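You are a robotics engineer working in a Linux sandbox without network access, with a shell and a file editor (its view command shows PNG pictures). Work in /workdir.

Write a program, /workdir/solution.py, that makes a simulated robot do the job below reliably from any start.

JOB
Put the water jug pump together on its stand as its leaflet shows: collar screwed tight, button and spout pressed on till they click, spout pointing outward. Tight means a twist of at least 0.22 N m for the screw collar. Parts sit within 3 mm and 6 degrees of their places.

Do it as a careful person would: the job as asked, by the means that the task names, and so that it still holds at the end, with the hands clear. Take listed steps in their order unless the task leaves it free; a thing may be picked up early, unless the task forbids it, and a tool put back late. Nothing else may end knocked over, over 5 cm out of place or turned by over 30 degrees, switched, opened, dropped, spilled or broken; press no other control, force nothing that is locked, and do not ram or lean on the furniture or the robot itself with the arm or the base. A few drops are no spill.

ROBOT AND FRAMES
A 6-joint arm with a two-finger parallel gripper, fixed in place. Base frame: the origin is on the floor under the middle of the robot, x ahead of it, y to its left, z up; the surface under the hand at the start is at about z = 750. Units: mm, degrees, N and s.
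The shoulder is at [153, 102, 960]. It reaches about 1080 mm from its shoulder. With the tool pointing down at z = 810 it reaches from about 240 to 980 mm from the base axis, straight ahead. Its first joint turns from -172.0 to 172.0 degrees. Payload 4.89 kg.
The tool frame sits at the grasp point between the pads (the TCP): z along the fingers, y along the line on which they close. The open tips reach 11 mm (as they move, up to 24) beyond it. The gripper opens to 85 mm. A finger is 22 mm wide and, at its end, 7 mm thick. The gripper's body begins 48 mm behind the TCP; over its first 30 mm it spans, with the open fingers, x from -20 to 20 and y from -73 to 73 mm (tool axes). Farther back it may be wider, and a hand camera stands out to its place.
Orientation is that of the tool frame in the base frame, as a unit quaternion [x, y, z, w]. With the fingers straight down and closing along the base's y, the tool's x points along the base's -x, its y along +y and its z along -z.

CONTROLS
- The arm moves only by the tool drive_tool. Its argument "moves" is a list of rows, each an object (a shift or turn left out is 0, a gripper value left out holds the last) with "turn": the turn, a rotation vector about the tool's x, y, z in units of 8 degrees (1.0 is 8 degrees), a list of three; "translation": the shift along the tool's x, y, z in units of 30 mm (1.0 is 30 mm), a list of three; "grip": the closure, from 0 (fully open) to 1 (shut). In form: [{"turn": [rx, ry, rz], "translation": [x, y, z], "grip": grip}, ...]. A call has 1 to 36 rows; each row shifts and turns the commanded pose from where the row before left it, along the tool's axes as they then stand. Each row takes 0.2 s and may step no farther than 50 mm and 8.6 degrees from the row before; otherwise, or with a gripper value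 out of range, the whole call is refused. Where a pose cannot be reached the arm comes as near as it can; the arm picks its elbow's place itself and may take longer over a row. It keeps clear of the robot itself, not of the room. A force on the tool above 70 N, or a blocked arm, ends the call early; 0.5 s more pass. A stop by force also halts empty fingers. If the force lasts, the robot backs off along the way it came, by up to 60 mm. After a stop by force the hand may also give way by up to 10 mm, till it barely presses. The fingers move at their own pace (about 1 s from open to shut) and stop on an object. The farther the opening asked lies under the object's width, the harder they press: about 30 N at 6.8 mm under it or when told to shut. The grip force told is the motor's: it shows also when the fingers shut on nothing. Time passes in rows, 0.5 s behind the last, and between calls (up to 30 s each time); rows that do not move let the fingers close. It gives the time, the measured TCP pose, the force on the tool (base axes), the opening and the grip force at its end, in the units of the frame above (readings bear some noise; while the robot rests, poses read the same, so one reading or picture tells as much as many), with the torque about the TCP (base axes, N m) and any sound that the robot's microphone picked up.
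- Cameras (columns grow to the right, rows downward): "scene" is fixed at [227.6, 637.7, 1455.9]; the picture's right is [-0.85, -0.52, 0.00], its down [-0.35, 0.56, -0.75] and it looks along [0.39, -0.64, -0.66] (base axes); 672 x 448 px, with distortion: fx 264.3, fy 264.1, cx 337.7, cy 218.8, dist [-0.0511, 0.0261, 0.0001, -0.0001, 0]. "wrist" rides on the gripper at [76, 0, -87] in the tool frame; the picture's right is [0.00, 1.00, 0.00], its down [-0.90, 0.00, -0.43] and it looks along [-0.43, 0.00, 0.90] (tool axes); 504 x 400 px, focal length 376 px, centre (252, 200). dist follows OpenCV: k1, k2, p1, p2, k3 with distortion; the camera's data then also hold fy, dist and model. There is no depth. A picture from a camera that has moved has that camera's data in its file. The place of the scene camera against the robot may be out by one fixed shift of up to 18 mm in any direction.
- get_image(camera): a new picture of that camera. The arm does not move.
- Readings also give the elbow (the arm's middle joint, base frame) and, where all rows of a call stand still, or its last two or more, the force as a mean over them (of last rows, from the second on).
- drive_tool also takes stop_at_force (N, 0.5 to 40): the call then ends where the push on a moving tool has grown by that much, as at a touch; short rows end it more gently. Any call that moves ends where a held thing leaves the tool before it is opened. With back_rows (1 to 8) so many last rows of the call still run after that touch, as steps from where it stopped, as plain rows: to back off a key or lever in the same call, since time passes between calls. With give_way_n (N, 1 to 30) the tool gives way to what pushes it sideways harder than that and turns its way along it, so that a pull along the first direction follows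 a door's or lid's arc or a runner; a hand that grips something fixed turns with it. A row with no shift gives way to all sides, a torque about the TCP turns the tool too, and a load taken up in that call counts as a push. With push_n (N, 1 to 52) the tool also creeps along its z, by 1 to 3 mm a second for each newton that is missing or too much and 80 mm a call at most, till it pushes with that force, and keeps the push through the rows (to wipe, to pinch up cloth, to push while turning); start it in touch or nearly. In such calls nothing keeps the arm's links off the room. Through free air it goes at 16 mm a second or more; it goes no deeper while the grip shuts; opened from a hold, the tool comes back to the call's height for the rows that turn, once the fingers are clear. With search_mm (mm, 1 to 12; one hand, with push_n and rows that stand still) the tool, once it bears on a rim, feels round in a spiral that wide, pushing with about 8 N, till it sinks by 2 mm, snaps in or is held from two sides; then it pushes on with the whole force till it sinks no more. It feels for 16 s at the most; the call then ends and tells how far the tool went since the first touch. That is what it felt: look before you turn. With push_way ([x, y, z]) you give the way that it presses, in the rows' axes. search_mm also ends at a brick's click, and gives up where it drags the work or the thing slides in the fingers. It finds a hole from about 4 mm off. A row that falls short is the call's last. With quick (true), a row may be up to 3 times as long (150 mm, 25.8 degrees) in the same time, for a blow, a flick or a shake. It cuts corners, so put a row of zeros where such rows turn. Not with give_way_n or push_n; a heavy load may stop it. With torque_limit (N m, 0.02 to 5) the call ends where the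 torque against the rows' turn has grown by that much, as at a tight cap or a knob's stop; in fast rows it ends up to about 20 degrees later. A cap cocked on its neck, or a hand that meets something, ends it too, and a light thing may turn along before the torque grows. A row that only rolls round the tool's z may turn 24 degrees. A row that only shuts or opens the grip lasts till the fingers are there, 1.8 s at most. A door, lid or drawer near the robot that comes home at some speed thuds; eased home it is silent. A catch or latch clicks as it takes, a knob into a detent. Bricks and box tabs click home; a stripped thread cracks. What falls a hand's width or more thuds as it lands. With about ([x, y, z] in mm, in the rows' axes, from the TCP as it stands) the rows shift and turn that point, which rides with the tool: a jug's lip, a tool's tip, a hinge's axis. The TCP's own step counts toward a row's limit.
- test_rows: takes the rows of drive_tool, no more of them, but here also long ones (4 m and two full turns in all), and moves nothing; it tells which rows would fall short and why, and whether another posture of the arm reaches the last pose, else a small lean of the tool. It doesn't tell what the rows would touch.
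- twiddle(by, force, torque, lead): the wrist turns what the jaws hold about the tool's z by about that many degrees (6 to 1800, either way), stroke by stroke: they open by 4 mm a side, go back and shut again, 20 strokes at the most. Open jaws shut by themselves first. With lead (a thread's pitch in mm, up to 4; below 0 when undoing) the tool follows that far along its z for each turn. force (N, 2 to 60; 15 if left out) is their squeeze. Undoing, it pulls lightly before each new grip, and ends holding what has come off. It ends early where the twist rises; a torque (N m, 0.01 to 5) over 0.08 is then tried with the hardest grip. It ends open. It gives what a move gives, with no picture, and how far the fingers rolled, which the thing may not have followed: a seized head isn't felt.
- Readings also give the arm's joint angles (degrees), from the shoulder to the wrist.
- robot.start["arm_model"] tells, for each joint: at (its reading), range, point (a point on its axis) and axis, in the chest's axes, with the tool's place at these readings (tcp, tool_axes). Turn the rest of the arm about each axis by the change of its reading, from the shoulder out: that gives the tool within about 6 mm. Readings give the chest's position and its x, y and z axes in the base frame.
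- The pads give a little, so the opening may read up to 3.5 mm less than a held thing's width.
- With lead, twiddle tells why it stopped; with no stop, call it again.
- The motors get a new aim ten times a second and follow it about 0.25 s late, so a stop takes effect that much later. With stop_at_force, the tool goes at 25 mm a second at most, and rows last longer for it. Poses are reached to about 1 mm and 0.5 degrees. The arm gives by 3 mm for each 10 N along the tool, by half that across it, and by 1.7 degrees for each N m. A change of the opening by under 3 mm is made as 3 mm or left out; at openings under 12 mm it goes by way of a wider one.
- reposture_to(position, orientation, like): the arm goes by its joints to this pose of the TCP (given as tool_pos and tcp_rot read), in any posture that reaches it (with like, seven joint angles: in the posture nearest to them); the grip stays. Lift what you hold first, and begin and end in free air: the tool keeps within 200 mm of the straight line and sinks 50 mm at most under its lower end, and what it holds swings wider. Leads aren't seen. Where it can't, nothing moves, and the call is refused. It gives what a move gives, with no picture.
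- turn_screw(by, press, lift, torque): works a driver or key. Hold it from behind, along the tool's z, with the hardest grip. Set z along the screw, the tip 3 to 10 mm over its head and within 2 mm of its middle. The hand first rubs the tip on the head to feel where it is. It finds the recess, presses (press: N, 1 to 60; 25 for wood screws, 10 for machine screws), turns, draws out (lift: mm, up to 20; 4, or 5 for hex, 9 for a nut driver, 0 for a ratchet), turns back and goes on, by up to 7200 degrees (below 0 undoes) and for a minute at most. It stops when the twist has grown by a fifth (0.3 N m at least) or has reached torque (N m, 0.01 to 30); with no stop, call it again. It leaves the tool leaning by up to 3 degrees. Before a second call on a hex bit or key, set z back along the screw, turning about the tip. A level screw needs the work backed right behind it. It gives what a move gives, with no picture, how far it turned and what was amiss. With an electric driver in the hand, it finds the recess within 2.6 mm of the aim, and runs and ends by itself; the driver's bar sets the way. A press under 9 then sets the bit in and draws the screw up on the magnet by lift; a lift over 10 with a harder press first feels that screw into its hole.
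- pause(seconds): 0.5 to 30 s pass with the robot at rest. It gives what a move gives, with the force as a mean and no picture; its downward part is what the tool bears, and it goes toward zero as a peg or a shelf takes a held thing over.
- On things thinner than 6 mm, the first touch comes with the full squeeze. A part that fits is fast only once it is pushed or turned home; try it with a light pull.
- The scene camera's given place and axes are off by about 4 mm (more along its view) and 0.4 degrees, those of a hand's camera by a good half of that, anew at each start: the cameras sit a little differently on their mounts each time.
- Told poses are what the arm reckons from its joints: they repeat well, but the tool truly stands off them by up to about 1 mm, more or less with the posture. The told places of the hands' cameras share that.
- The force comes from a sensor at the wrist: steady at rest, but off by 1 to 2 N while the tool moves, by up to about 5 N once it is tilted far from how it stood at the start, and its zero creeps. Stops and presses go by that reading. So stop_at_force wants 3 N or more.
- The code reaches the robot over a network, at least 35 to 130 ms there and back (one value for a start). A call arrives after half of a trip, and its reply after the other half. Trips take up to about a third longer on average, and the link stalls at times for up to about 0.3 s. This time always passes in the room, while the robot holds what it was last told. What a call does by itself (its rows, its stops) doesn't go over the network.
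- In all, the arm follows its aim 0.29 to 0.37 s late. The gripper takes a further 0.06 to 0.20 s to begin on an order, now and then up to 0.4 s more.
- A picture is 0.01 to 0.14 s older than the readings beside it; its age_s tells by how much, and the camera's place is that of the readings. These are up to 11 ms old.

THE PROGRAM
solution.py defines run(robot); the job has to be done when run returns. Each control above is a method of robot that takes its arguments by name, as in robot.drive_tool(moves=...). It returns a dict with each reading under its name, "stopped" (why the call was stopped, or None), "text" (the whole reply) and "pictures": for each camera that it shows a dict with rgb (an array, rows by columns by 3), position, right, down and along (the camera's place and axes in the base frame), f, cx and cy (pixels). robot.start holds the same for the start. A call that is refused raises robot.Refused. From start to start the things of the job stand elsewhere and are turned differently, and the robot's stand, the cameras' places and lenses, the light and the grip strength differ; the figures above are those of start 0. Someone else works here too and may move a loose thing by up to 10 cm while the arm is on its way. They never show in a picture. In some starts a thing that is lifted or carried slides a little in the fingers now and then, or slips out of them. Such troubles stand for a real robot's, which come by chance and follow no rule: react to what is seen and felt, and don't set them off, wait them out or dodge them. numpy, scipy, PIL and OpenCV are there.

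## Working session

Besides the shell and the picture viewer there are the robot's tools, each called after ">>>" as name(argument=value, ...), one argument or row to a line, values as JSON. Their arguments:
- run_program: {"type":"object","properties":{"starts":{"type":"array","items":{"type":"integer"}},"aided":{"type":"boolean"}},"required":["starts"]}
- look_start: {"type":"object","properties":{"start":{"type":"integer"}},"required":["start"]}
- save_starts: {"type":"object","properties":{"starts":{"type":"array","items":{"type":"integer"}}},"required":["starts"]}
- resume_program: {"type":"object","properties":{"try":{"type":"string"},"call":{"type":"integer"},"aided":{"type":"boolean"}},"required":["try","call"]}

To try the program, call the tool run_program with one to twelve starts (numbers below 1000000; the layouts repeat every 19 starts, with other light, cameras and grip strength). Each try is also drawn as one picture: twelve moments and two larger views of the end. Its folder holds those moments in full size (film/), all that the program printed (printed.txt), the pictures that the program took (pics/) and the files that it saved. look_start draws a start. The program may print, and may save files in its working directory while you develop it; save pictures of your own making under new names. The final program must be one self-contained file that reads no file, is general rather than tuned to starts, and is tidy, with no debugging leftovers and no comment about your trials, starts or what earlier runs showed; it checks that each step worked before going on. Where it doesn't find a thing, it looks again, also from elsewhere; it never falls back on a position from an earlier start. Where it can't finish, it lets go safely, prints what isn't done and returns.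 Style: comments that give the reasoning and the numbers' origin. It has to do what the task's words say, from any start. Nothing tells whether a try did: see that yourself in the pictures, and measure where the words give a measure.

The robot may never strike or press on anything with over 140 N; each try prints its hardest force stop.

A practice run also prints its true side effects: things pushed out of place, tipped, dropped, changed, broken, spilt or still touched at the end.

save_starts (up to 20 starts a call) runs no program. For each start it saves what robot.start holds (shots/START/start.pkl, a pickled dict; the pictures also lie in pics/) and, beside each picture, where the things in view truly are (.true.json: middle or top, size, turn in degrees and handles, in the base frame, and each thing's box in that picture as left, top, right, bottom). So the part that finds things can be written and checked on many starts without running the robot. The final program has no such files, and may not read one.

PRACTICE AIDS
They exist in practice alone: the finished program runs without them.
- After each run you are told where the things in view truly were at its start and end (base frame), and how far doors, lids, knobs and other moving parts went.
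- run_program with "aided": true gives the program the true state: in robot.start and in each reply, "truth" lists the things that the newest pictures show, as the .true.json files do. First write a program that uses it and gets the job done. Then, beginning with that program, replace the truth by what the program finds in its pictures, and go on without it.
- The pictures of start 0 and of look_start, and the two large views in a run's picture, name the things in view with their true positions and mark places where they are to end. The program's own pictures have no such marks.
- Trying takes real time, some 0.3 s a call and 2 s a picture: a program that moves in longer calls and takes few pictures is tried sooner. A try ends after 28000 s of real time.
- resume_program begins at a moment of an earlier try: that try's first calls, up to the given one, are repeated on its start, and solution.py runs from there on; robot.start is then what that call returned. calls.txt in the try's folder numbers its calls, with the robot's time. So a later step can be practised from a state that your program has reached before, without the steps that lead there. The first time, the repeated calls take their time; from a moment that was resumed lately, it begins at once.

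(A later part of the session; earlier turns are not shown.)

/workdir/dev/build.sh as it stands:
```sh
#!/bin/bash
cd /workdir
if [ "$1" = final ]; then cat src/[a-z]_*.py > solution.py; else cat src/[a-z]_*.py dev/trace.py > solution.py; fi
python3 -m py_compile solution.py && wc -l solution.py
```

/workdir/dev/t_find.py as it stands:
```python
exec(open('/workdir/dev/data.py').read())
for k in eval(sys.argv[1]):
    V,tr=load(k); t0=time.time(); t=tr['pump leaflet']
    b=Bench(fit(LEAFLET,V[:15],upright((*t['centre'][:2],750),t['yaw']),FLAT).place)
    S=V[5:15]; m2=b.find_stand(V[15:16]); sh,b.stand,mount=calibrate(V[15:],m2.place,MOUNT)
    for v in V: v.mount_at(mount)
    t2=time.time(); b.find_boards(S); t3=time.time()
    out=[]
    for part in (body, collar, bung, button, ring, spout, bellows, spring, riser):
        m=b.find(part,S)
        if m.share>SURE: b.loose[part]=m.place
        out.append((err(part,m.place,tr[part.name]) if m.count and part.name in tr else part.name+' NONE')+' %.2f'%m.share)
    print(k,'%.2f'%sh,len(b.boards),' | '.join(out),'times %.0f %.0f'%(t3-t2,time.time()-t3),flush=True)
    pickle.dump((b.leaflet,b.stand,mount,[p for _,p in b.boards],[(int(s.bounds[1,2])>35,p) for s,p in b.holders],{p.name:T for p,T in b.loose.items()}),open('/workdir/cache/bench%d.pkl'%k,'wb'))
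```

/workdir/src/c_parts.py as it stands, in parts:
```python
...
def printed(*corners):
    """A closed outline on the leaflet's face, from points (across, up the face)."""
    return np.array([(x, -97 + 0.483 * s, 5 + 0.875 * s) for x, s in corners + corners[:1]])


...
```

View /workdir/start0/pics/000_scene.png

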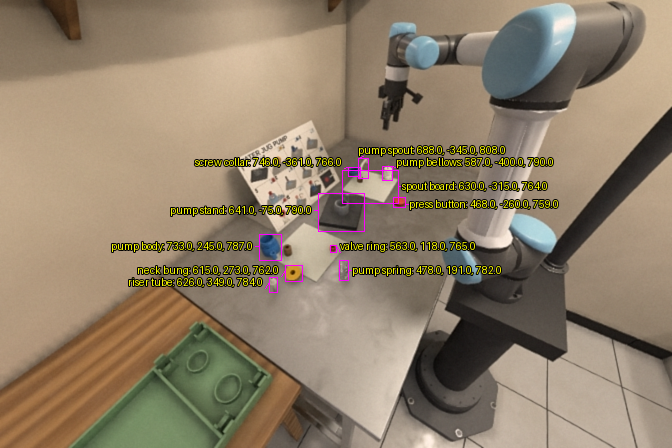

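```bash
cd /workdir && export OMP_NUM_THREADS=1 && (python3 dev/t_find.py "range(0,19,2)" > /tmp/f0.txt 2>&1 & python3 dev/t_find.py "range(1,19,2)" > /tmp/f1.txt 2>&1; wait); cat /tmp/f0.txt /tmp/f1.txt | sort -n
```

```text
0 0.79 2 body 37,-5 t11/10 0.46 | coll 1,1 t12/12 0.61 | bung 1,2 t12/16 0.68 | butt 1,3 t0/0 0.79 | ring 1,1 t3/0 0.69 | spou 1,-1 t1/2 0.65 | bell 1,2 t0/0 0.53 | spri 1,2 t1/0 0.43 | tube 5,6 t22/0 0.54 times 4 24
1 0.73 2 body 1,3 t0/0 0.62 | coll 1,2 t9/9 0.75 | bung 0,2 t0/0 0.74 | butt 0,3 t0/0 0.86 | ring 1,2 t3/0 0.88 | spou 1,-1 t2/2 0.69 | bell 1,3 t0/0 0.61 | spri 1,5 t0/0 0.38 | tube 1,3 t0/0 0.68 times 3 19
2 0.78 2 body 1,2 t9/10 0.67 | coll 0,2 t1/0 0.86 | bung 1,2 t1/0 0.77 | butt 0,2 t1/0 0.82 | ring 0,2 t0/0 0.83 | spou 1,0 t1/2 0.65 | bell 0,2 t0/0 0.53 | spri 2,4 t1/0 0.39 | tube 1,2 t0/0 0.70 times 3 19
3 0.77 2 body 1,2 t0/0 0.72 | coll 1,2 t12/11 0.79 | bung 1,1 t25/25 0.86 | butt 1,2 t1/0 0.88 | ring 1,2 t1/0 0.80 | spou 1,-1 t2/2 0.70 | bell 1,3 t1/0 0.62 | spri 3,4 t2/0 0.48 | tube 1,2 t0/0 0.71 times 3 17
4 0.76 2 body 1,2 t9/9 0.69 | coll 1,3 t1/0 0.86 | bung 1,2 t1/0 0.81 | butt 1,2 t0/0 0.89 | ring 1,3 t1/0 0.88 | spou 1,1 t1/2 0.63 | bell 1,3 t0/0 0.57 | spri 2,4 t2/0 0.41 | tube 1,3 t0/0 0.57 times 3 21
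5 0.74 2 body 1,3 t0/0 0.62 | coll 1,1 t1/0 0.85 | bung 1,1 t1/0 0.83 | butt 0,2 t1/0 0.81 | ring 1,2 t0/0 0.89 | spou 1,-0 t2/2 0.68 | bell 1,3 t0/0 0.52 | spri 1,4 t1/0 0.44 | tube 1,3 t0/0 0.71 times 3 16
6 0.80 2 body 0,3 t0/0 0.68 | coll 0,2 t1/0 0.84 | bung 1,2 t2/0 0.81 | butt 0,1 t4/0 0.90 | ring 1,3 t0/0 0.85 | spou 0,-0 t2/2 0.69 | bell 0,2 t0/0 0.60 | spri 10,2 t20/0 0.34 | tube 1,3 t0/0 0.68 times 3 24
7 0.72 2 body 1,2 t8/9 0.61 | coll 0,2 t7/9 0.82 | bung 1,2 t1/0 0.77 | butt 0,1 t2/0 0.84 | ring 1,2 t1/0 0.81 | spou 0,-1 t1/2 0.65 | bell 1,2 t0/0 0.54 | spri 1,4 t0/0 0.32 | tube 0,3 t0/0 0.59 times 3 15
8 0.77 2 body 1,3 t1/0 0.55 | coll 1,3 t1/0 0.82 | bung 1,2 t3/0 0.76 | butt 1,3 t2/0 0.74 | ring 1,1 t1/0 0.78 | spou 1,-0 t2/2 0.66 | bell 1,3 t0/0 0.50 | spri 0,4 t1/0 0.45 | tube 2,2 t0/0 0.63 times 3 23
9 0.29 2 body 3,2 t0/0 0.73 | coll 4,0 t1/0 0.83 | bung 5,3 t0/0 0.80 | butt 4,2 t2/0 0.74 | ring 4,2 t35/34 0.69 | spou 4,1 t2/2 0.61 | bell 6,1 t94/96 0.59 | spri 4,2 t1/0 0.45 | tube 4,1 t0/0 0.56 times 3 21
10 0.73 2 body 0,4 t0/0 0.62 | coll 1,-0 t14/16 0.82 | bung 1,1 t0/0 0.78 | butt 1,2 t19/19 0.79 | ring 1,1 t4/0 0.70 | spou 1,1 t2/2 0.58 | bell 0,1 t0/0 0.59 | spri 2,4 t3/0 0.31 | tube 1,3 t0/0 0.63 times 3 14
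11 0.76 2 body 1,3 t0/0 0.73 | coll 1,1 t8/10 0.82 | bung 1,2 t0/0 0.81 | butt 1,2 t1/0 0.88 | ring 1,2 t0/0 0.88 | spou 1,-1 t2/2 0.68 | bell 0,2 t0/0 0.55 | spri 4,-9 t0/0 0.39 | tube 1,2 t0/0 0.56 times 3 18
12 0.80 2 body 1,1 t0/0 0.71 | coll 1,2 t1/0 0.82 | bung 1,2 t17/16 0.76 | butt 1,2 t1/0 0.82 | ring 2,3 t2/0 0.76 | spou 2,-1 t1/2 0.66 | bell 2,2 t0/0 0.58 | spri 1,7 t2/0 0.42 | tube 1,2 t1/0 0.65 times 3 13
13 0.77 2 body 1,4 t0/0 0.63 | coll 1,1 t1/0 0.74 | bung 1,2 t23/22 0.70 | butt 1,2 t2/0 0.87 | ring 1,1 t3/0 0.92 | spou 0,-1 t2/2 0.68 | bell 1,2 t0/0 0.69 | spri 2,2 t4/0 0.40 | tube 2,4 t0/0 0.59 times 3 17
14 0.78 2 body 1,3 t0/0 0.65 | coll 1,-2 t0/0 0.87 | bung 0,1 t1/0 0.82 | butt 1,2 t2/0 0.87 | ring 1,3 t1/0 0.85 | spou 0,-1 t2/2 0.69 | bell 0,1 t0/0 0.64 | spri 1,5 t2/0 0.44 | tube 1,2 t1/0 0.78 times 3 14
15 0.78 2 body 1,0 t10/10 0.76 | coll 0,2 t1/0 0.84 | bung 1,2 t1/0 0.80 | butt 1,2 t2/0 0.85 | ring 1,3 t0/0 0.87 | spou 1,-1 t2/2 0.59 | bell 1,2 t0/0 0.55 | spri 0,6 t1/0 0.45 | tube 1,4 t0/0 0.68 times 3 23
16 0.79 2 body 1,3 t0/0 0.69 | coll 2,2 t8/9 0.85 | bung 2,1 t2/0 0.82 | butt 1,3 t1/0 0.79 | ring 1,3 t1/0 0.89 | spou 1,-1 t1/2 0.68 | bell 1,2 t0/0 0.63 | spri 1,4 t1/0 0.47 | tube 2,3 t1/0 0.55 times 3 16
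17 0.71 2 body 1,2 t7/8 0.52 | coll 2,3 t10/11 0.75 | bung 1,1 t2/0 0.69 | butt 1,2 t2/0 0.83 | ring 0,2 t0/0 0.78 | spou 1,-0 t1/2 0.57 | bell 1,3 t0/0 0.45 | spri 6,6 t11/0 0.34 | tube 0,2 t1/0 0.58 times 3 25
18 0.74 2 body 1,3 t0/0 0.57 | coll 0,1 t1/0 0.74 | bung 1,3 t0/0 0.75 | butt 1,2 t0/0 0.83 | ring 0,2 t27/29 0.74 | spou 1,-1 t2/2 0.55 | bell 211,3 t34/68 0.31 | spri 224,4 t34/0 0.26 | tube 0,1 t1/0 0.74 times 3 28
```

```bash
cd /workdir && dev/build.sh
```

```text
1696 solution.py
```

>>> run_program(
  starts=[57,58,59,60,61,62],
  aided=true,
)

```text
start 57: the program ran to its end; ended at 891 s after 511 calls; force stops 0; side effects: none; picture: runs/030_start57/film.png
truly, at the start (base frame, mm): pump stand middle [641.0, -75.0, 790.0], turned -71.0 degrees; neck bung middle [615.0, 273.0, 762.0], turned 123.0 degrees; pump body middle [733.0, 245.0, 787.0], turned 148.0 degrees; riser tube middle [626.0, 349.0, 784.0], turned -124.0 degrees; valve ring middle [563.0, 118.0, 765.0], turned -31.0 degrees; pump spring middle [478.0, 191.0, 782.0], turned -27.0 degrees; pump bellows middle [587.0, -400.0, 790.0], turned 161.0 degrees; screw collar middle [746.0, -361.0, 766.0], turned -79.0 degrees; press button middle [468.0, -260.0, 759.0], turned -175.0 degrees; pump spout middle [688.0, -345.0, 808.0], turned -85.0 degrees; spout board middle [630.0, -315.0, 764.0], turned -85.0 degrees
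truly, at the end (base frame, mm): pump stand middle [641.0, -75.0, 790.0], turned -71.0 degrees; pump body middle [643.0, -80.0, 821.0], turned -70.0 degrees; pump bellows middle [636.0, -60.0, 876.0], turned -170.0 degrees; screw collar middle [636.0, -60.0, 847.0], turned 66.0 degrees; press button middle [636.0, -60.0, 908.0], turned -144.0 degrees; pump spout middle [667.0, -152.0, 866.0], turned -72.0 degrees; pump parts board middle [636.0, 159.0, 770.0], turned -90.0 degrees; pump leaflet middle [875.0, -60.0, 883.0], turned -92.0 degrees
0.3] tilt 0/0
 464  88   67   > press press button (12, 18, 24, 30, 38, 46, 52)
 470  89   67     drive 4 False tcp [635.8 -61.3 941.9] F [0.1, 0.0, 1.6] T [-0.04, -0.01, 0.02] gap 0.0/24.6 stopped in row 12: the force on the tool changed by as much  []
 471  89   67     drive 12 True tcp [636.2 -61.4 941.7] F [-0.8, 0.7, 12.0] T [-0.01, 0.01, 0.02] gap 0.0/19.7  []
 472  89   67     drive 18 True tcp [636.5 -61.2 941.7] F [-2.9, 1.3, 19.0] T [-0.01, 0.08, 0.02] gap 0.0/19.9  []
 473  89   67     drive 24 True tcp [636.2 -61.4 940.8] F [-3.4, 1.9, 23.9] T [-0.02, 0.11, 0.0] gap 0.0/19.8  ['heard: snap']
 475  89   67     drive 4 False tcp [636.1 -61.3 940.9] F [-0.1, 0.6, 2.6] T [-0.05, 0.01, 0.01] gap 0.0/19.8 stopped in row 4: the force on the tool changed by as much a []
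 476  89   67   press press button (12, 18, 24, 30, 38, 46, 52) 0.3044333090671216
 476  89   67 fit press button True
 476  89   67 > fit pump spout
 482  91   69   locate pump spout [ 684.7 -309.5  761. ] t2.6 y-86 ERR [-0.2  0.5 -3.8] tilt 3/2
 489  92   69   take pump spout gap 10.5 force 26 slant 0 pose [-38.  -2.   2.  47.]
 493  93   69   in_fingers [ 0.   1.4 -2.2] [ 0.1  0.  -2.3] 0.48 ERR [ 0.9 -0.3 -0.7] tilt 0/0
 493  93   70   follow_stand  gone 1.2
 495  94   70   in_fingers [0.  0.3 0.3] [-0.1  0.  -0.4] 0.48 ERR [ 0.7 -0.4 -0.8] tilt 0/1
 497  94   70   drive 4 False tcp [ 657.2 -122.1  880.1] F [0.0, 0.1, 1.8] T [0.01, 0.0, 0.01] gap 10.5/25.7 stopped in row 23: the force on the tool changed by as much  []
 497  94   70   insert pump spout True at [65.3  0.2 71.8] t0.6 y-0
 498  94   70   drive 12 True tcp [ 657.7 -122.6  875.6] F [0.1, -1.3, 9.9] T [0.17, 0.1, 0.03] gap 10.5/25.6  []
 499  94   70   drive 18 True tcp [ 658.4 -123.9  874. ] F [0.1, -3.4, 18.2] T [0.09, 0.07, 0.04] gap 10.5/25.3  []
 500  94   70   drive 24 True tcp [ 658.8 -124.4  873.6] F [0.3, -4.6, 23.0] T [0.03, 0.1, 0.04] gap 10.5/25.6  []
 501  94   70   drive 30 True tcp [ 658.9 -125.1  872.9] F [1.0, -4.1, 30.8] T [0.12, 0.12, 0.04] gap 10.5/25.0  ['heard: snap']
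 503  94   70   drive  False tcp [ 657.2 -121.9  919.6] F [0.0, 0.0, 0.2] T [-0.01, -0.02, -0.02] gap 19.2/0.0  []
 503  94   70 ! fit pump spout Trouble('a move ended early (out of reach)')
Trying again: a move ended early (out of reach)
 503  94   70 > fit pump spout
 509  96   71   inspect pump spout -1.7 [64.1  0.6 68.6] t0.0 y-2 ERR [ 0.1  0.2 -2.8] tilt 0/0
 509  96   71 fit pump spout True
The pump is together.
 511  96   71 end

start 58: the program ran to its end; ended at 1087 s after 651 calls; force stops 0; side effects: none; picture: runs/030_start58/film.png
truly, at the start (base frame, mm): pump stand middle [686.0, 79.0, 790.0], turned -98.0 degrees; neck bung middle [527.0, 85.0, 758.0], turned 107.0 degrees; pump body middle [650.0, 383.0, 786.0], turned 101.0 degrees; riser tube middle [555.0, 217.0, 784.0], turned 100.0 degrees; valve ring middle [497.0, 236.0, 757.0], turned 24.0 degrees; pump spring middle [895.0, 406.0, 782.0], turned 128.0 degrees; pump bellows middle [483.0, -38.0, 782.0], turned 11.0 degrees; screw collar middle [651.0, -294.0, 764.0], turned 93.0 degrees; press button middle [891.0, -312.0, 759.0], turned -65.0 degrees; pump spout middle [712.0, -207.0, 808.0], turned -93.0 degrees; spout board middle [659.0, -170.0, 764.0], turned -93.0 degrees
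truly, at the end (base frame, mm): pump stand middle [686.0, 79.0, 790.0], turned -98.0 degrees; pump body middle [686.0, 73.0, 822.0], turned -99.0 degrees; pump bellows middle [690.0, 94.0, 876.0], turned 26.0 degrees; screw collar middle [689.0, 94.0, 847.0], turned -2.0 degrees; press button middle [690.0, 94.0, 908.0], turned -31.0 degrees; pump spout middle [497.0, 123.0, 758.0], turned 90.0 degrees; pump leaflet middle [893.0, 68.0, 883.0], turned -90.0 degrees; pump parts board middle [665.0, 315.0, 770.0], turned -90.0 degrees; spout board middle [659.0, -170.0, 764.0], turned -93.0 degrees
.   90.  761.4] t94.7 y90 ERR [-1.3 -1.1 -0.1] tilt 95/95
 522 112   80   take pump spout gap 18.0 force 40 slant 90 pose [-6. -6.  0. -5.]
 523 112   80   insert pump spout False at [  36.3 -234.9   34.4] t95.8 y-173
 523 112   80   > set_down 
 529 112   81   set_down  
 529 112   81 fit pump spout False
 529 112   81 > fit pump spout
 538 114   82   find pump spout 0.42 [450.2  89.  761.4] t94.0 y92
 538 114   82   locate pump spout [450.1  89.9 760.7] t94.3 y90 ERR [-2.2 -1.  -0.4] tilt 94/95
 546 115   82   take pump spout gap 18.0 force 40 slant 90 pose [-6. -5.  0. -6.]
 547 115   82   insert pump spout False at [  36.7 -235.5   32.4] t94.7 y-172
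 547 115   82   > set_down 
 553 115   83   set_down  
 553 115   83 fit pump spout False
 553 115   83 > fit pump spout
 562 117   84   find pump spout 0.41 [449.8  89.6 762.4] t94.4 y92
 562 117   84   locate pump spout [449.7  90.9 761.7] t94.9 y89 ERR [-2.2 -0.6  0. ] tilt 95/95
 570 118   84   take pump spout gap 18.0 force 40 slant 90 pose [-6. -6.  0. -5.]
 571 118   84   insert pump spout False at [  35.8 -236.    34.4] t95.6 y-173
 571 118   84   > set_down 
 577 118   84   set_down  
 577 118   84 fit pump spout False
 577 118   84 > fit pump spout
 586 120   86   find pump spout 0.40 [450.4  88.1 761.5] t94.1 y93
 586 120   86   locate pump spout [450.3  89.4 761.1] t94.1 y90 ERR [-1.9 -0.7 -0.2] tilt 94/95
 594 121   86   take pump spout gap 18.0 force 26 slant 90 pose [-6. -5. -1. -5.]
 595 121   86   insert pump spout False at [  37.1 -234.9   34. ] t94.9 y-173
 595 121   86   > set_down 
 601 121   86   set_down  
 601 121   86 fit pump spout False
 601 121   86 > fit pump spout
 610 123   87   locate pump spout [450.8  89.5 761. ] t94.2 y90 ERR [-1.5 -0.6 -0.2] tilt 94/95
 618 124   88   take pump spout gap 18.0 force 39 slant 90 pose [-6. -5. -0. -5.]
 619 124   88   insert pump spout False at [  37.2 -234.5   33.4] t95.0 y-173
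 619 124   88   > set_down 
 625 124   88   set_down  
 625 124   88 fit pump spout False
 625 124   88 > fit pump spout
 634 126   89   find pump spout 0.42 [450.4  89.7 761.5] t94.1 y91
 634 126   89   locate pump spout [450.4  90.2 760.8] t94.8 y89 ERR [-1.4 -0.4 -0.6] tilt 95/95
 642 127   89   take pump spout gap 18.0 force 26 slant 90 pose [-6. -6.  0. -5.]
 643 127   89   insert pump spout False at [  35.6 -235.2   33.1] t95.8 y-173
 643 127   89   > set_down 
 649 127   90   set_down  
 649 127   90 fit pump spout False
Not done: pump spout
 651 127   90 end

start 59: the program ran to its end; ended at 752 s after 412 calls; force stops 0; side effects: none; picture: runs/030_start59/film.png
truly, at the start (base frame, mm): pump stand middle [700.0, -170.0, 790.0], turned -95.0 degrees; neck bung middle [537.0, -12.0, 758.0], turned -179.0 degrees; pump body middle [612.0, 182.0, 780.0], turned 160.0 degrees; riser tube middle [823.0, 208.0, 784.0], turned -16.0 degrees; valve ring middle [746.0, 156.0, 765.0], turned -24.0 degrees; pump spring middle [821.0, 40.0, 790.0], turned -46.0 degrees; pump bellows middle [678.0, -424.0, 790.0], turned -154.0 degrees; screw collar middle [544.0, -424.0, 760.0], turned -173.0 degrees; press button middle [674.0, -514.0, 767.0], turned -15.0 degrees; pump spout middle [770.0, -449.0, 808.0], turned -90.0 degrees; spout board middle [715.0, -415.0, 764.0], turned -90.0 degrees
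truly, at the end (base frame, mm): pump stand middle [700.0, -170.0, 790.0], turned -95.0 degrees; pump body middle [700.0, -176.0, 821.0], turned -94.0 degrees; pump bellows middle [702.0, -155.0, 876.0], turned -124.0 degrees; screw collar middle [702.0, -155.0, 847.0], turned 33.0 degrees; press button middle [702.0, -155.0, 908.0], turned 16.0 degrees; pump spout middle [694.0, -252.0, 866.0], turned -96.0 degrees; pump parts board middle [724.0, 76.0, 770.0], turned -91.0 degrees; pump leaflet middle [967.0, -185.0, 883.0], turned -93.0 degrees
row 19: the force on the tool changed by as much  []
 359  83   60   insert press button True at [  0.1   1.5 150.1] t0.2 y125
 367  85   60   inspect press button 1.5 [ -0.3   1.  149.5] t0.0 y0 ERR [ 0.3 -0.2 -0.1] tilt 0/0
 367  85   60   > press press button (12, 18, 24, 30, 38, 46, 52)
 373  86   60     drive 4 False tcp [ 702.2 -155.   941.6] F [-1.2, 0.4, -0.2] T [-0.04, -0.17, 0.0] gap 0.0/27.2 stopped in row 11: the force on the tool changed by as much  []
 374  86   60     drive 12 True tcp [ 702.4 -155.1  940.2] F [-3.1, 1.8, 12.1] T [-0.05, -0.05, -0.01] gap 0.0/26.8  ['heard: snap']
 376  86   60     drive 4 False tcp [ 702.3 -155.   940.3] F [-0.7, 0.2, 0.1] T [-0.08, -0.11, -0.01] gap 0.0/27.7 stopped in row 4: the force on the tool changed by as much a []
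 377  86   60   press press button (12, 18, 24, 30, 38, 46, 52) -0.36375838622188894
 377  86   60 fit press button True
 377  86   60 > fit pump spout
 383  88   62   locate pump spout [ 770.2 -413.8  762.2] t1.9 y-90 ERR [ 0.2  0.5 -2.2] tilt 2/2
 390  89   62   take pump spout gap 10.5 force 31 slant 0 pose [-40.  -2.   2.  49.]
 394  90   62   in_fingers [-0.   0.3 -2.6] [ 0.  -0.  -0.5] 0.49 ERR [0.9 0.9 0.7] tilt 0/0
 394  90   62   follow_stand  gone 1.2
 396  91   63   in_fingers [-0.  -0.   0.1] [0. 0. 0.] 0.58 ERR [0.2 0.7 0.5] tilt 0/0
 398  91   63   drive 4 False tcp [ 697.  -218.2  881.6] F [-1.1, 0.1, 0.4] T [0.0, -0.12, -0.02] gap 10.5/31.3 stopped in row 22: the force on the tool changed by as much  []
 398  91   63   insert pump spout True at [64.2  1.  73.2] t0.5 y-0
 399  91   63   drive 12 True tcp [ 696.6 -219.8  877.2] F [-2.4, -2.5, 11.2] T [0.17, -0.05, 0.0] gap 10.5/30.7  []
 400  91   63   drive 18 True tcp [ 696.9 -221.1  876.2] F [-4.4, -4.3, 16.4] T [0.19, 0.09, 0.03] gap 10.5/30.9  []
 401  91   63   drive 24 True tcp [ 696.9 -221.3  876. ] F [-5.1, -5.2, 22.9] T [0.09, 0.12, 0.01] gap 10.5/30.5  []
 402  91   63   drive 30 True tcp [ 697.  -222.3  874.7] F [-6.5, -5.9, 29.7] T [0.12, 0.12, 0.0] gap 10.5/31.6  ['heard: snap']
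 404  91   63   drive  False tcp [ 696.6 -218.2  920.8] F [-1.2, 0.0, -0.8] T [0.02, -0.14, -0.02] gap 19.2/0.0  []
 404  91   63 ! fit pump spout Trouble('a move ended early (out of reach)')
Trying again: a move ended early (out of reach)
 404  91   63 > fit pump spout
 410  93   64   inspect pump spout -0.6 [64.6  1.2 69.7] t0.0 y-1 ERR [-0.7  0.6 -1.7] tilt 0/0
 410  93   64 fit pump spout True
The pump is together.
 412  93   64 end

start 60: the program ran to its end; ended at 808 s after 485 calls; force stops 0; side effects: none; picture: runs/030_start60/film.png
truly, at the start (base frame, mm): pump stand middle [650.0, 76.0, 790.0], turned -87.0 degrees; neck bung middle [510.0, 392.0, 764.0], turned -143.0 degrees; pump body middle [478.0, 281.0, 778.0], turned 7.0 degrees; riser tube middle [812.0, 358.0, 784.0], turned -99.0 degrees; valve ring middle [660.0, 280.0, 765.0], turned 14.0 degrees; pump spring middle [497.0, 65.0, 782.0], turned -138.0 degrees; pump bellows middle [466.0, 142.0, 782.0], turned 23.0 degrees; screw collar middle [529.0, -267.0, 765.0], turned -29.0 degrees; press button middle [440.0, -76.0, 759.0], turned 62.0 degrees; pump spout middle [676.0, -211.0, 808.0], turned -92.0 degrees; spout board middle [622.0, -174.0, 764.0], turned -92.0 degrees; pump leaflet middle [857.0, 68.0, 883.0], turned -87.0 degrees; pump parts board middle [615.0, 315.0, 770.0], turned -90.0 degrees
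truly, at the end (base frame, mm): pump stand middle [650.0, 76.0, 790.0], turned -87.0 degrees; pump body middle [651.0, 70.0, 822.0], turned -87.0 degrees; pump bellows middle [650.0, 91.0, 876.0], turned 7.0 degrees; screw collar middle [650.0, 91.0, 847.0], turned -94.0 degrees; press button middle [650.0, 91.0, 908.0], turned 78.0 degrees; pump spout middle [704.0, -241.0, 762.0], turned -83.0 degrees; pump leaflet middle [857.0, 68.0, 883.0], turned -87.0 degrees; pump parts board middle [615.0, 315.0, 770.0], turned -90.0 degrees; spout board middle [622.0, -174.0, 764.0], turned -92.0 degrees
0.3] tilt 96/96
 427  95   65   ! take pump spout Trouble('no way to grip the pump spout')
 427  95   65 ! fit pump spout Trouble('no way to grip the pump spout')
Trying again: no way to grip the pump spout
 427  95   65 > fit pump spout
 435  97   66   locate pump spout [ 653.7 -214.2  770.5] t96.1 y-83 ERR [-2.4 -0.3 -0.3] tilt 96/96
 435  97   66   ! take pump spout Trouble('no way to grip the pump spout')
 435  97   66 ! fit pump spout Trouble('no way to grip the pump spout')
Trying again: no way to grip the pump spout
 435  97   66 > fit pump spout
 443  99   68   locate pump spout [ 654.  -214.3  770.6] t96.3 y-83 ERR [-2.1 -0.4 -0.2] tilt 96/96
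 443  99   68   ! take pump spout Trouble('no way to grip the pump spout')
 443  99   68 ! fit pump spout Trouble('no way to grip the pump spout')
Trying again: no way to grip the pump spout
 443  99   68 > fit pump spout
 451 101   69   locate pump spout [ 654.  -214.1  770.3] t96.0 y-83 ERR [-2.2 -0.2 -0.4] tilt 96/96
 451 101   69   ! take pump spout Trouble('no way to grip the pump spout')
 451 101   69 ! fit pump spout Trouble('no way to grip the pump spout')
Trying again: no way to grip the pump spout
 451 101   69 > fit pump spout
 459 103   71   locate pump spout [ 654.  -214.1  769.8] t96.0 y-83 ERR [-2.1 -0.2 -0.7] tilt 96/96
 459 103   71   ! take pump spout Trouble('no way to grip the pump spout')
 459 103   71 ! fit pump spout Trouble('no way to grip the pump spout')
Trying again: no way to grip the pump spout
 459 103   71 > fit pump spout
 467 105   72   locate pump spout [ 654.  -214.3  770.1] t96.1 y-83 ERR [-2.2 -0.4 -0.6] tilt 96/96
 467 105   72   ! take pump spout Trouble('no way to grip the pump spout')
 467 105   72 ! fit pump spout Trouble('no way to grip the pump spout')
Trying again: no way to grip the pump spout
 467 105   72 > fit pump spout
 475 107   73   locate pump spout [ 654.  -214.4  770.5] t96.3 y-83 ERR [-2.2 -0.4 -0.4] tilt 96/96
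 475 107   73   ! take pump spout Trouble('no way to grip the pump spout')
 475 107   73 ! fit pump spout Trouble('no way to grip the pump spout')
Trying again: no way to grip the pump spout
 475 107   73 > fit pump spout
 483 109   75   locate pump spout [ 654.  -214.3  770.1] t95.9 y-83 ERR [-2.1 -0.4 -0.5] tilt 96/96
 483 109   75   ! take pump spout Trouble('no way to grip the pump spout')
 483 109   75 ! fit pump spout Trouble('no way to grip the pump spout')
Trying again: no way to grip the pump spout
Not done: pump spout
 485 109   75 end

start 61: the program ran to its end; ended at 855 s after 497 calls; force stops 0; side effects: none; picture: runs/030_start61/film.png
truly, at the start (base frame, mm): pump stand middle [694.0, -214.0, 790.0], turned -88.0 degrees; neck bung middle [736.0, 156.0, 758.0], turned -77.0 degrees; pump body middle [529.0, 9.0, 781.0], turned -129.0 degrees; riser tube middle [678.0, -30.0, 792.0], turned 106.0 degrees; valve ring middle [920.0, 41.0, 757.0], turned -105.0 degrees; pump spring middle [508.0, -131.0, 782.0], turned -60.0 degrees; pump bellows middle [548.0, -224.0, 782.0], turned 7.0 degrees; screw collar middle [571.0, -661.0, 760.0], turned 96.0 degrees; press button middle [527.0, -455.0, 759.0], turned -165.0 degrees; pump spout middle [738.0, -470.0, 808.0], turned -88.0 degrees; pump parts board middle [665.0, 15.0, 770.0], turned -90.0 degrees
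truly, at the end (base frame, mm): pump stand middle [694.0, -214.0, 790.0], turned -88.0 degrees; pump body middle [694.0, -221.0, 821.0], turned -88.0 degrees; pump bellows middle [694.0, -200.0, 876.0], turned 22.0 degrees; screw collar middle [694.0, -200.0, 847.0], turned -36.0 degrees; press button middle [694.0, -200.0, 908.0], turned -134.0 degrees; pump spout middle [697.0, -297.0, 866.0], turned -88.0 degrees; pump parts board middle [665.0, 15.0, 770.0], turned -90.0 degrees; pump leaflet middle [914.0, -219.0, 883.0], turned -89.0 degrees
y0 ERR [-0.1 -0.6 -0.6] tilt 0/0
 450  86   54   > press press button (12, 18, 24, 30, 38, 46, 52)
 456  87   54     drive 4 False tcp [ 694.5 -199.6  942.1] F [0.9, 0.2, -0.4] T [-0.04, 0.12, 0.0] gap 0.0/26.8 stopped in row 11: the force on the tool changed by as much  []
 457  87   54     drive 12 True tcp [ 695.  -199.9  941.9] F [-0.9, 1.0, 11.7] T [-0.02, 0.16, 0.01] gap 0.0/22.5  []
 458  87   54     drive 18 True tcp [ 695.4 -200.1  941.8] F [-2.4, 1.9, 19.8] T [-0.02, 0.22, 0.01] gap 0.0/23.0  []
 459  87   54     drive 24 True tcp [ 695.4 -200.   941.7] F [-2.7, 0.6, 23.6] T [-0.01, 0.24, 0.01] gap 0.0/22.8  []
 460  87   54     drive 30 True tcp [ 695.  -199.8  940.7] F [-4.1, 1.3, 30.2] T [-0.02, 0.32, -0.02] gap 0.0/23.0  ['heard: snap']
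 462  87   54     drive 4 False tcp [ 695.2 -199.9  941. ] F [-0.3, 0.7, 2.1] T [-0.04, 0.11, 0.01] gap 0.0/22.7 stopped in row 5: the force on the tool changed by as much a []
 463  87   54   press press button (12, 18, 24, 30, 38, 46, 52) 0.3857465548962864
 463  87   54 fit press button True
 463  87   54 > fit pump spout
 469  89   56   locate pump spout [ 736.7 -434.6  762.8] t2.2 y-88 ERR [-0.1  0.5 -1.8] tilt 2/2
 476  90   56   take pump spout gap 10.5 force 23 slant 0 pose [-43.  -2.   1.  45.]
 480  91   56   in_fingers [-0.  -0.2 -1.7] [0.1 0.  0.3] 0.63 ERR [-0.3 -0.6 -0.3] tilt 0/0
 482  92   57   in_fingers [ 0.  -0.1  0.5] [0.1 0.  0.2] 0.59 ERR [-1.  -0.3 -0.5] tilt 0/0
 484  92   57   drive 4 False tcp [ 695.8 -264.5  880.3] F [-0.2, 0.9, 1.0] T [-0.13, -0.06, 0.0] gap 10.5/23.6 stopped in row 23: the force on the tool changed by as much  []
 484  92   57   insert pump spout True at [64.9  0.3 71. ] t0.4 y-0
 485  92   57   drive 12 True tcp [ 696.4 -265.5  876.7] F [-0.6, -1.1, 9.6] T [0.06, 0.08, 0.03] gap 10.5/23.9  []
 486  92   57   drive 18 True tcp [ 696.5 -266.8  874.8] F [0.2, -4.9, 16.7] T [0.01, 0.17, 0.03] gap 10.5/23.6  []
 487  92   57   drive 24 True tcp [ 696.7 -267.8  874.2] F [-1.0, -4.6, 24.4] T [0.04, 0.24, 0.04] gap 10.5/23.9  ['heard: snap']
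 489  92   57   drive  False tcp [ 695.7 -264.1  922.8] F [0.5, 0.9, -0.9] T [-0.11, 0.06, 0.01] gap 19.1/0.1  []
 489  92   57 ! fit pump spout Trouble('a move ended early (out of reach)')
Trying again: a move ended early (out of reach)
 489  92   57 > fit pump spout
 495  94   58   inspect pump spout -1.2 [64.8 -0.1 69.1] t0.0 y0 ERR [-0.4  0.1 -2.3] tilt 0/0
 495  94   58 fit pump spout True
The pump is together.
 497  94   58 end

start 62: the program ran to its end; ended at 722 s after 393 calls; force stops 0; side effects: none; picture: runs/030_start62/film.png
truly, at the start (base frame, mm): pump stand middle [675.0, 45.0, 790.0], turned -90.0 degrees; neck bung middle [718.0, 422.0, 758.0], turned 91.0 degrees; pump body middle [557.0, 233.0, 786.0], turned -174.0 degrees; riser tube middle [558.0, 134.0, 784.0], turned 167.0 degrees; valve ring middle [799.0, 284.0, 757.0], turned -2.0 degrees; pump spring middle [887.0, 325.0, 782.0], turned 142.0 degrees; pump bellows middle [585.0, -285.0, 790.0], turned -16.0 degrees; screw collar middle [541.0, -33.0, 760.0], turned -117.0 degrees; press button middle [851.0, -281.0, 759.0], turned 166.0 degrees; pump spout middle [735.0, -282.0, 808.0], turned -95.0 degrees; spout board middle [683.0, -243.0, 764.0], turned -95.0 degrees
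truly, at the end (base frame, mm): pump stand middle [675.0, 45.0, 790.0], turned -90.0 degrees; pump body middle [675.0, 39.0, 821.0], turned -90.0 degrees; pump bellows middle [675.0, 60.0, 876.0], turned 12.0 degrees; screw collar middle [675.0, 59.0, 847.0], turned 72.0 degrees; press button middle [675.0, 60.0, 908.0], turned -165.0 degrees; pump spout middle [674.0, -37.0, 866.0], turned -92.0 degrees; pump leaflet middle [915.0, 14.0, 883.0], turned -87.0 degrees; pump parts board middle [665.0, 265.0, 770.0], turned -90.0 degrees
uch  []
 339  74   62   insert press button True at [  0.6   1.1 149.9] t0.3 y-120
 347  76   62   inspect press button 1.5 [  0.8   0.1 149.5] t0.0 y0 ERR [-0.1 -0.2 -0.1] tilt 0/0
 347  76   62   > press press button (12, 18, 24, 30, 38, 46, 52)
 353  77   62     drive 4 False tcp [675.3  60.1 942.3] F [0.3, 0.0, 0.7] T [0.0, 0.02, 0.0] gap 0.0/24.0 stopped in row 10: the force on the tool changed by as much  []
 354  77   62     drive 12 True tcp [675.4  60.  942.1] F [0.3, 0.9, 11.0] T [0.0, 0.01, 0.0] gap 0.0/19.9  []
 355  77   62     drive 18 True tcp [675.6  60.  942. ] F [-0.7, 0.8, 19.5] T [0.06, 0.06, 0.0] gap 0.0/20.2  []
 356  77   62     drive 24 True tcp [675.4  60.2 940.9] F [-3.9, 1.1, 24.2] T [-0.02, 0.11, 0.01] gap 0.0/19.9  ['heard: snap']
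 358  77   62     drive 4 False tcp [675.3  60.1 941.1] F [-0.3, 0.5, 1.1] T [0.0, -0.04, 0.01] gap 0.0/20.1 stopped in row 3: the force on the tool changed by as much a []
 359  77   62   press press button (12, 18, 24, 30, 38, 46, 52) 0.4850232456450385
 359  77   62 fit press button True
 359  77   62 > fit pump spout
 365  79   64   locate pump spout [ 738.3 -247.1  762.9] t2.4 y-95 ERR [ 0.5 -0.1 -1.8] tilt 2/2
 372  80   65   take pump spout gap 10.4 force 20 slant 0 pose [-32.  -1.   3.  63.]
 376  81   65   in_fingers [ 0.   0.5 -2.4] [-0.1 -0.  -0.6] 0.52 ERR [ 0.8 -0.4 -0.4] tilt 0/1
 378  82   65   in_fingers [-0.  -0.1  0.4] [-0.1 -0.   0.3] 0.65 ERR [ 0.5 -0.7 -0.7] tilt 0/1
 380  82   65   drive 4 False tcp [674.9  -4.6 881.6] F [-0.1, 0.0, 1.4] T [0.07, -0.02, 0.01] gap 10.4/20.5 stopped in row 21: the force on the tool changed by as much  []
 380  82   65   insert pump spout True at [65.6 -0.4 73.3] t0.3 y-0
 381  82   65   drive 12 True tcp [676.   -5.7 876.3] F [-0.7, -0.7, 8.5] T [0.14, 0.03, 0.05] gap 10.4/20.1  []
 382  82   65   drive 18 True tcp [676.3  -6.9 874.5] F [-1.5, -4.9, 17.7] T [0.07, 0.08, 0.05] gap 10.4/19.7  []
 383  82   65   drive 24 True tcp [676.4  -7.5 873.9] F [-2.7, -6.6, 23.4] T [-0.03, 0.11, 0.04] gap 10.4/20.3  ['heard: snap']
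 385  82   65   drive  False tcp [675.4  -4.4 923.3] F [-0.4, 0.3, 0.5] T [-0.04, -0.1, -0.01] gap 18.0/0.1  []
 385  82   65 ! fit pump spout Trouble('a move ended early (out of reach)')
Trying again: a move ended early (out of reach)
 385  82   65 > fit pump spout
 391  84   66   inspect pump spout -1.7 [65.2 -0.2 68.6] t0.0 y-2 ERR [-0.4 -0.3 -2.8] tilt 0/0
 391  84   66 fit pump spout True
The pump is together.
 393  84   66 end
```

```bash
cd /workdir; cat > dev/brief.sh <<'E'
#!/bin/bash
# the unusual lines of runs
for d in "$@"; do echo "== $d"; grep -E "! |False$|None|set_down|gone [0-9]{2}|gone [3-9]|left the|missing \['|Not done|together|Traceback|Error| end$" $d/printed.txt | grep -v "drive 4 False" | grep -v "! fit" | cut -c1-170 | head -${N:-14}; done
E
chmod +x dev/brief.sh; dev/brief.sh runs/030_*; grep -n -A16 "> fit pump spout" runs/030_start58/printed.txt | head -40 | cut -c1-200
```

```text
== runs/030_start57
 145  40   53   ! take valve ring Trouble('the fingers did not close on the valve ring')
 271  58   58   > set_down 
 277  58   59   set_down  
 277  58   59 fit pump spring False
The pump is together.
 511  96   71 end
== runs/030_start58
  37  17   35 explore  stand [688.4  92.7 750. ] t0.0 y-98 mount [-2.4  1.2 -1.6] boards 2 missing ['pump spring']
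 203  58   55   drive  False tcp [807.6 297.6 904.4] F [-0.1, 0.5, -1.6] T [-0.06, -0.07, -0.02] gap 19.2/0.0 stopped in row 9: the held thing left the tool; the commande
 203  58   55   ! line_up pump spring True Trouble('the pump spring slipped out of the fingers')
 203  58   55   ! insert pump spring Trouble('the pump spring slipped out of the fingers')
 225  63   59   drive  False tcp [834.  326.8 844.5] F [0.2, -0.4, -0.8] T [0.05, 0.01, -0.02] gap 19.2/0.2 stopped in row 4: the held thing left the tool; the commande [
 445  99   72   ! line_up pump spout True Trouble('the pump spout slipped out of the fingers')
 445  99   72   ! insert pump spout Trouble('the pump spout slipped out of the fingers')
 458 103   75   ! take pump spout Trouble('no way to grip the pump spout')
 475 106   77   > set_down 
 481 106   77   set_down  
 481 106   77 fit pump spout False
 499 109   78   > set_down 
 505 109   79   set_down  
 505 109   79 fit pump spout False
== runs/030_start59
  40  17   32 explore  stand [ 701.3 -154.6  750. ] t0.0 y-95 mount [-0.5  0.7 -1.9] boards 2 missing ['pump spring']
The pump is together.
 412  93   64 end
== runs/030_start60
 152  42   45   > set_down 
 158  42   46   set_down  
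 158  42   46 fit valve ring False
 397  83   58   ! line_up pump spout True Trouble('the pump spout slipped out of the fingers')
 397  83   58   ! insert pump spout Trouble('the pump spout slipped out of the fingers')
 398  83   58   drive  False tcp [ 677.3 -177.3  866.2] F [0.4, 0.5, 0.4] T [-0.06, 0.05, -0.01] gap 2.7/0.0 stopped in row 1: the held thing left the tool; the commande 
 398  83   58   ! locate pump spout Trouble('a move ended early (stopped in row 1: the held thing left the tool; the commanded pose is now the measured one)')
 398  83   58   ! take pump spout Trouble('a move ended early (stopped in row 1: the held thing left the tool; the commanded pose is now the measured one)')
Trying again: a move ended early (stopped in row 1: the held thing left the tool; the commanded pose is now the measured one)
 427  95   65   ! take pump spout Trouble('no way to grip the pump spout')
 435  97   66   ! take pump spout Trouble('no way to grip the pump spout')
 443  99   68   ! take pump spout Trouble('no way to grip the pump spout')
 451 101   69   ! take pump spout Trouble('no way to grip the pump spout')
 459 103   71   ! take pump spout Trouble('no way to grip the pump spout')
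== runs/030_start61
 241  51   45   > set_down 
 247  51   45   set_down  
 247  51   45 fit pump spring False
 328  68   50   drive  False tcp [ 570.9 -661.1  797.4] F [0.4, 0.1, -0.8] T [-0.01, 0.07, -0.01] gap 49.1/0.0 stopped in row 4: the held thing left the tool; the command
The pump is together.
 497  94   58 end
== runs/030_start62
  59  21   41   line_up neck bung True False
The pump is together.
 393  84   66 end
117: 430  96   70 > fit pump spout
118- 436  98   71   locate pump spout [ 713.6 -172.6  762.9] t2.9 y-93 ERR [-0.1 -1.  -2.1] tilt 3/2
119- 443  99   72   take pump spout gap 10.4 force 24 slant 0 pose [-27.  -1.   3.  66.]
120- 445  99   72   ! line_up pump spout True Trouble('the pump spout slipped out of the fingers')
121- 445  99   72   ! insert pump spout Trouble('the pump spout slipped out of the fingers')
122- 445  99   72 ! fit pump spout Trouble('the pump spout slipped out of the fingers')
123-Trying again: the pump spout slipped out of the fingers
124: 445  99   72 > fit pump spout
125- 448  99   72   drive  True tcp [ 689.8 -141.4 1011.8] F [0.3, -0.5, -0.8] T [0.07, 0.04, -0.01] gap 85.2/0.1  ['heard: thud, thud']
126- 458 103   75   locate pump spout [571.6 -33.7 756.5] t83.1 y48 ERR [-1.9  0.7 -0.7] tilt 83/84
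127- 458 103   75   ! take pump spout Trouble('no way to grip the pump spout')
128- 458 103   75 ! fit pump spout Trouble('no way to grip the pump spout')
129-Trying again: no way to grip the pump spout
130: 458 103   75 > fit pump spout
131- 466 105   76   locate pump spout [571.7 -32.9 757.2] t83.4 y48 ERR [-1.8  1.1 -0.3] tilt 83/84
132- 474 106   77   take pump spout gap 18.0 force 27 slant 90 pose [-15.   2.  -9.  27.]
133- 475 106   77   insert pump spout False at [140.8 -96.5  29.9] t84.2 y146
134- 475 106   77   > set_down 
135- 481 106   77   set_down  
136- 481 106   77 fit pump spout False
137: 481 106   77 > fit pump spout
138- 490 108   78   locate pump spout [450.6  88.5 761.2] t94.1 y90 ERR [-1.8 -0.4 -0.2] tilt 94/95
139- 498 109   78   take pump spout gap 18.0 force 40 slant 90 pose [-6. -5. -0. -6.]
140- 499 109   78   insert pump spout False at [  38.2 -235.    34.1] t95.5 y-172
141- 499 109   78   > set_down 
142- 505 109   79   set_down  
143- 505 109   79 fit pump spout False
144: 505 109   79 > fit pump spout
145- 514 111   80   locate pump spout [451.   90.  761.4] t94.7 y90 ERR [-1.3 -1.1 -0.1] tilt 95/95
146- 522 112   80   take pump spout gap 18.0 force 40 slant 90 pose [-6. -6.  0. -5.]
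147- 523 112   80   insert pump spout False at [  36.3 -234.9   34.4] t95.8 y-173
148- 523 112   80   > set_down 
149- 529 112   81   set_down  
150- 529 112   81 fit pump spout False
151: 529 112   81 > fit pump spout
152- 538 114   82   find pump spout 0.42 [450.2  89.  761.4] t94.0 y92
153- 538 114   82   locate pump spout [450.1  89.9 760.7] t94.3 y90 ERR [-2.2 -1.  -0.4] tilt 94/95
154- 546 115   82   take pump spout gap 18.0 force 40 slant 90 pose [-6. -5.  0. -6.]
155- 547 115   82   insert pump spout False at [  36.7 -235.5   32.4] t94.7 y-172
156- 547 115   82   > set_down 
```

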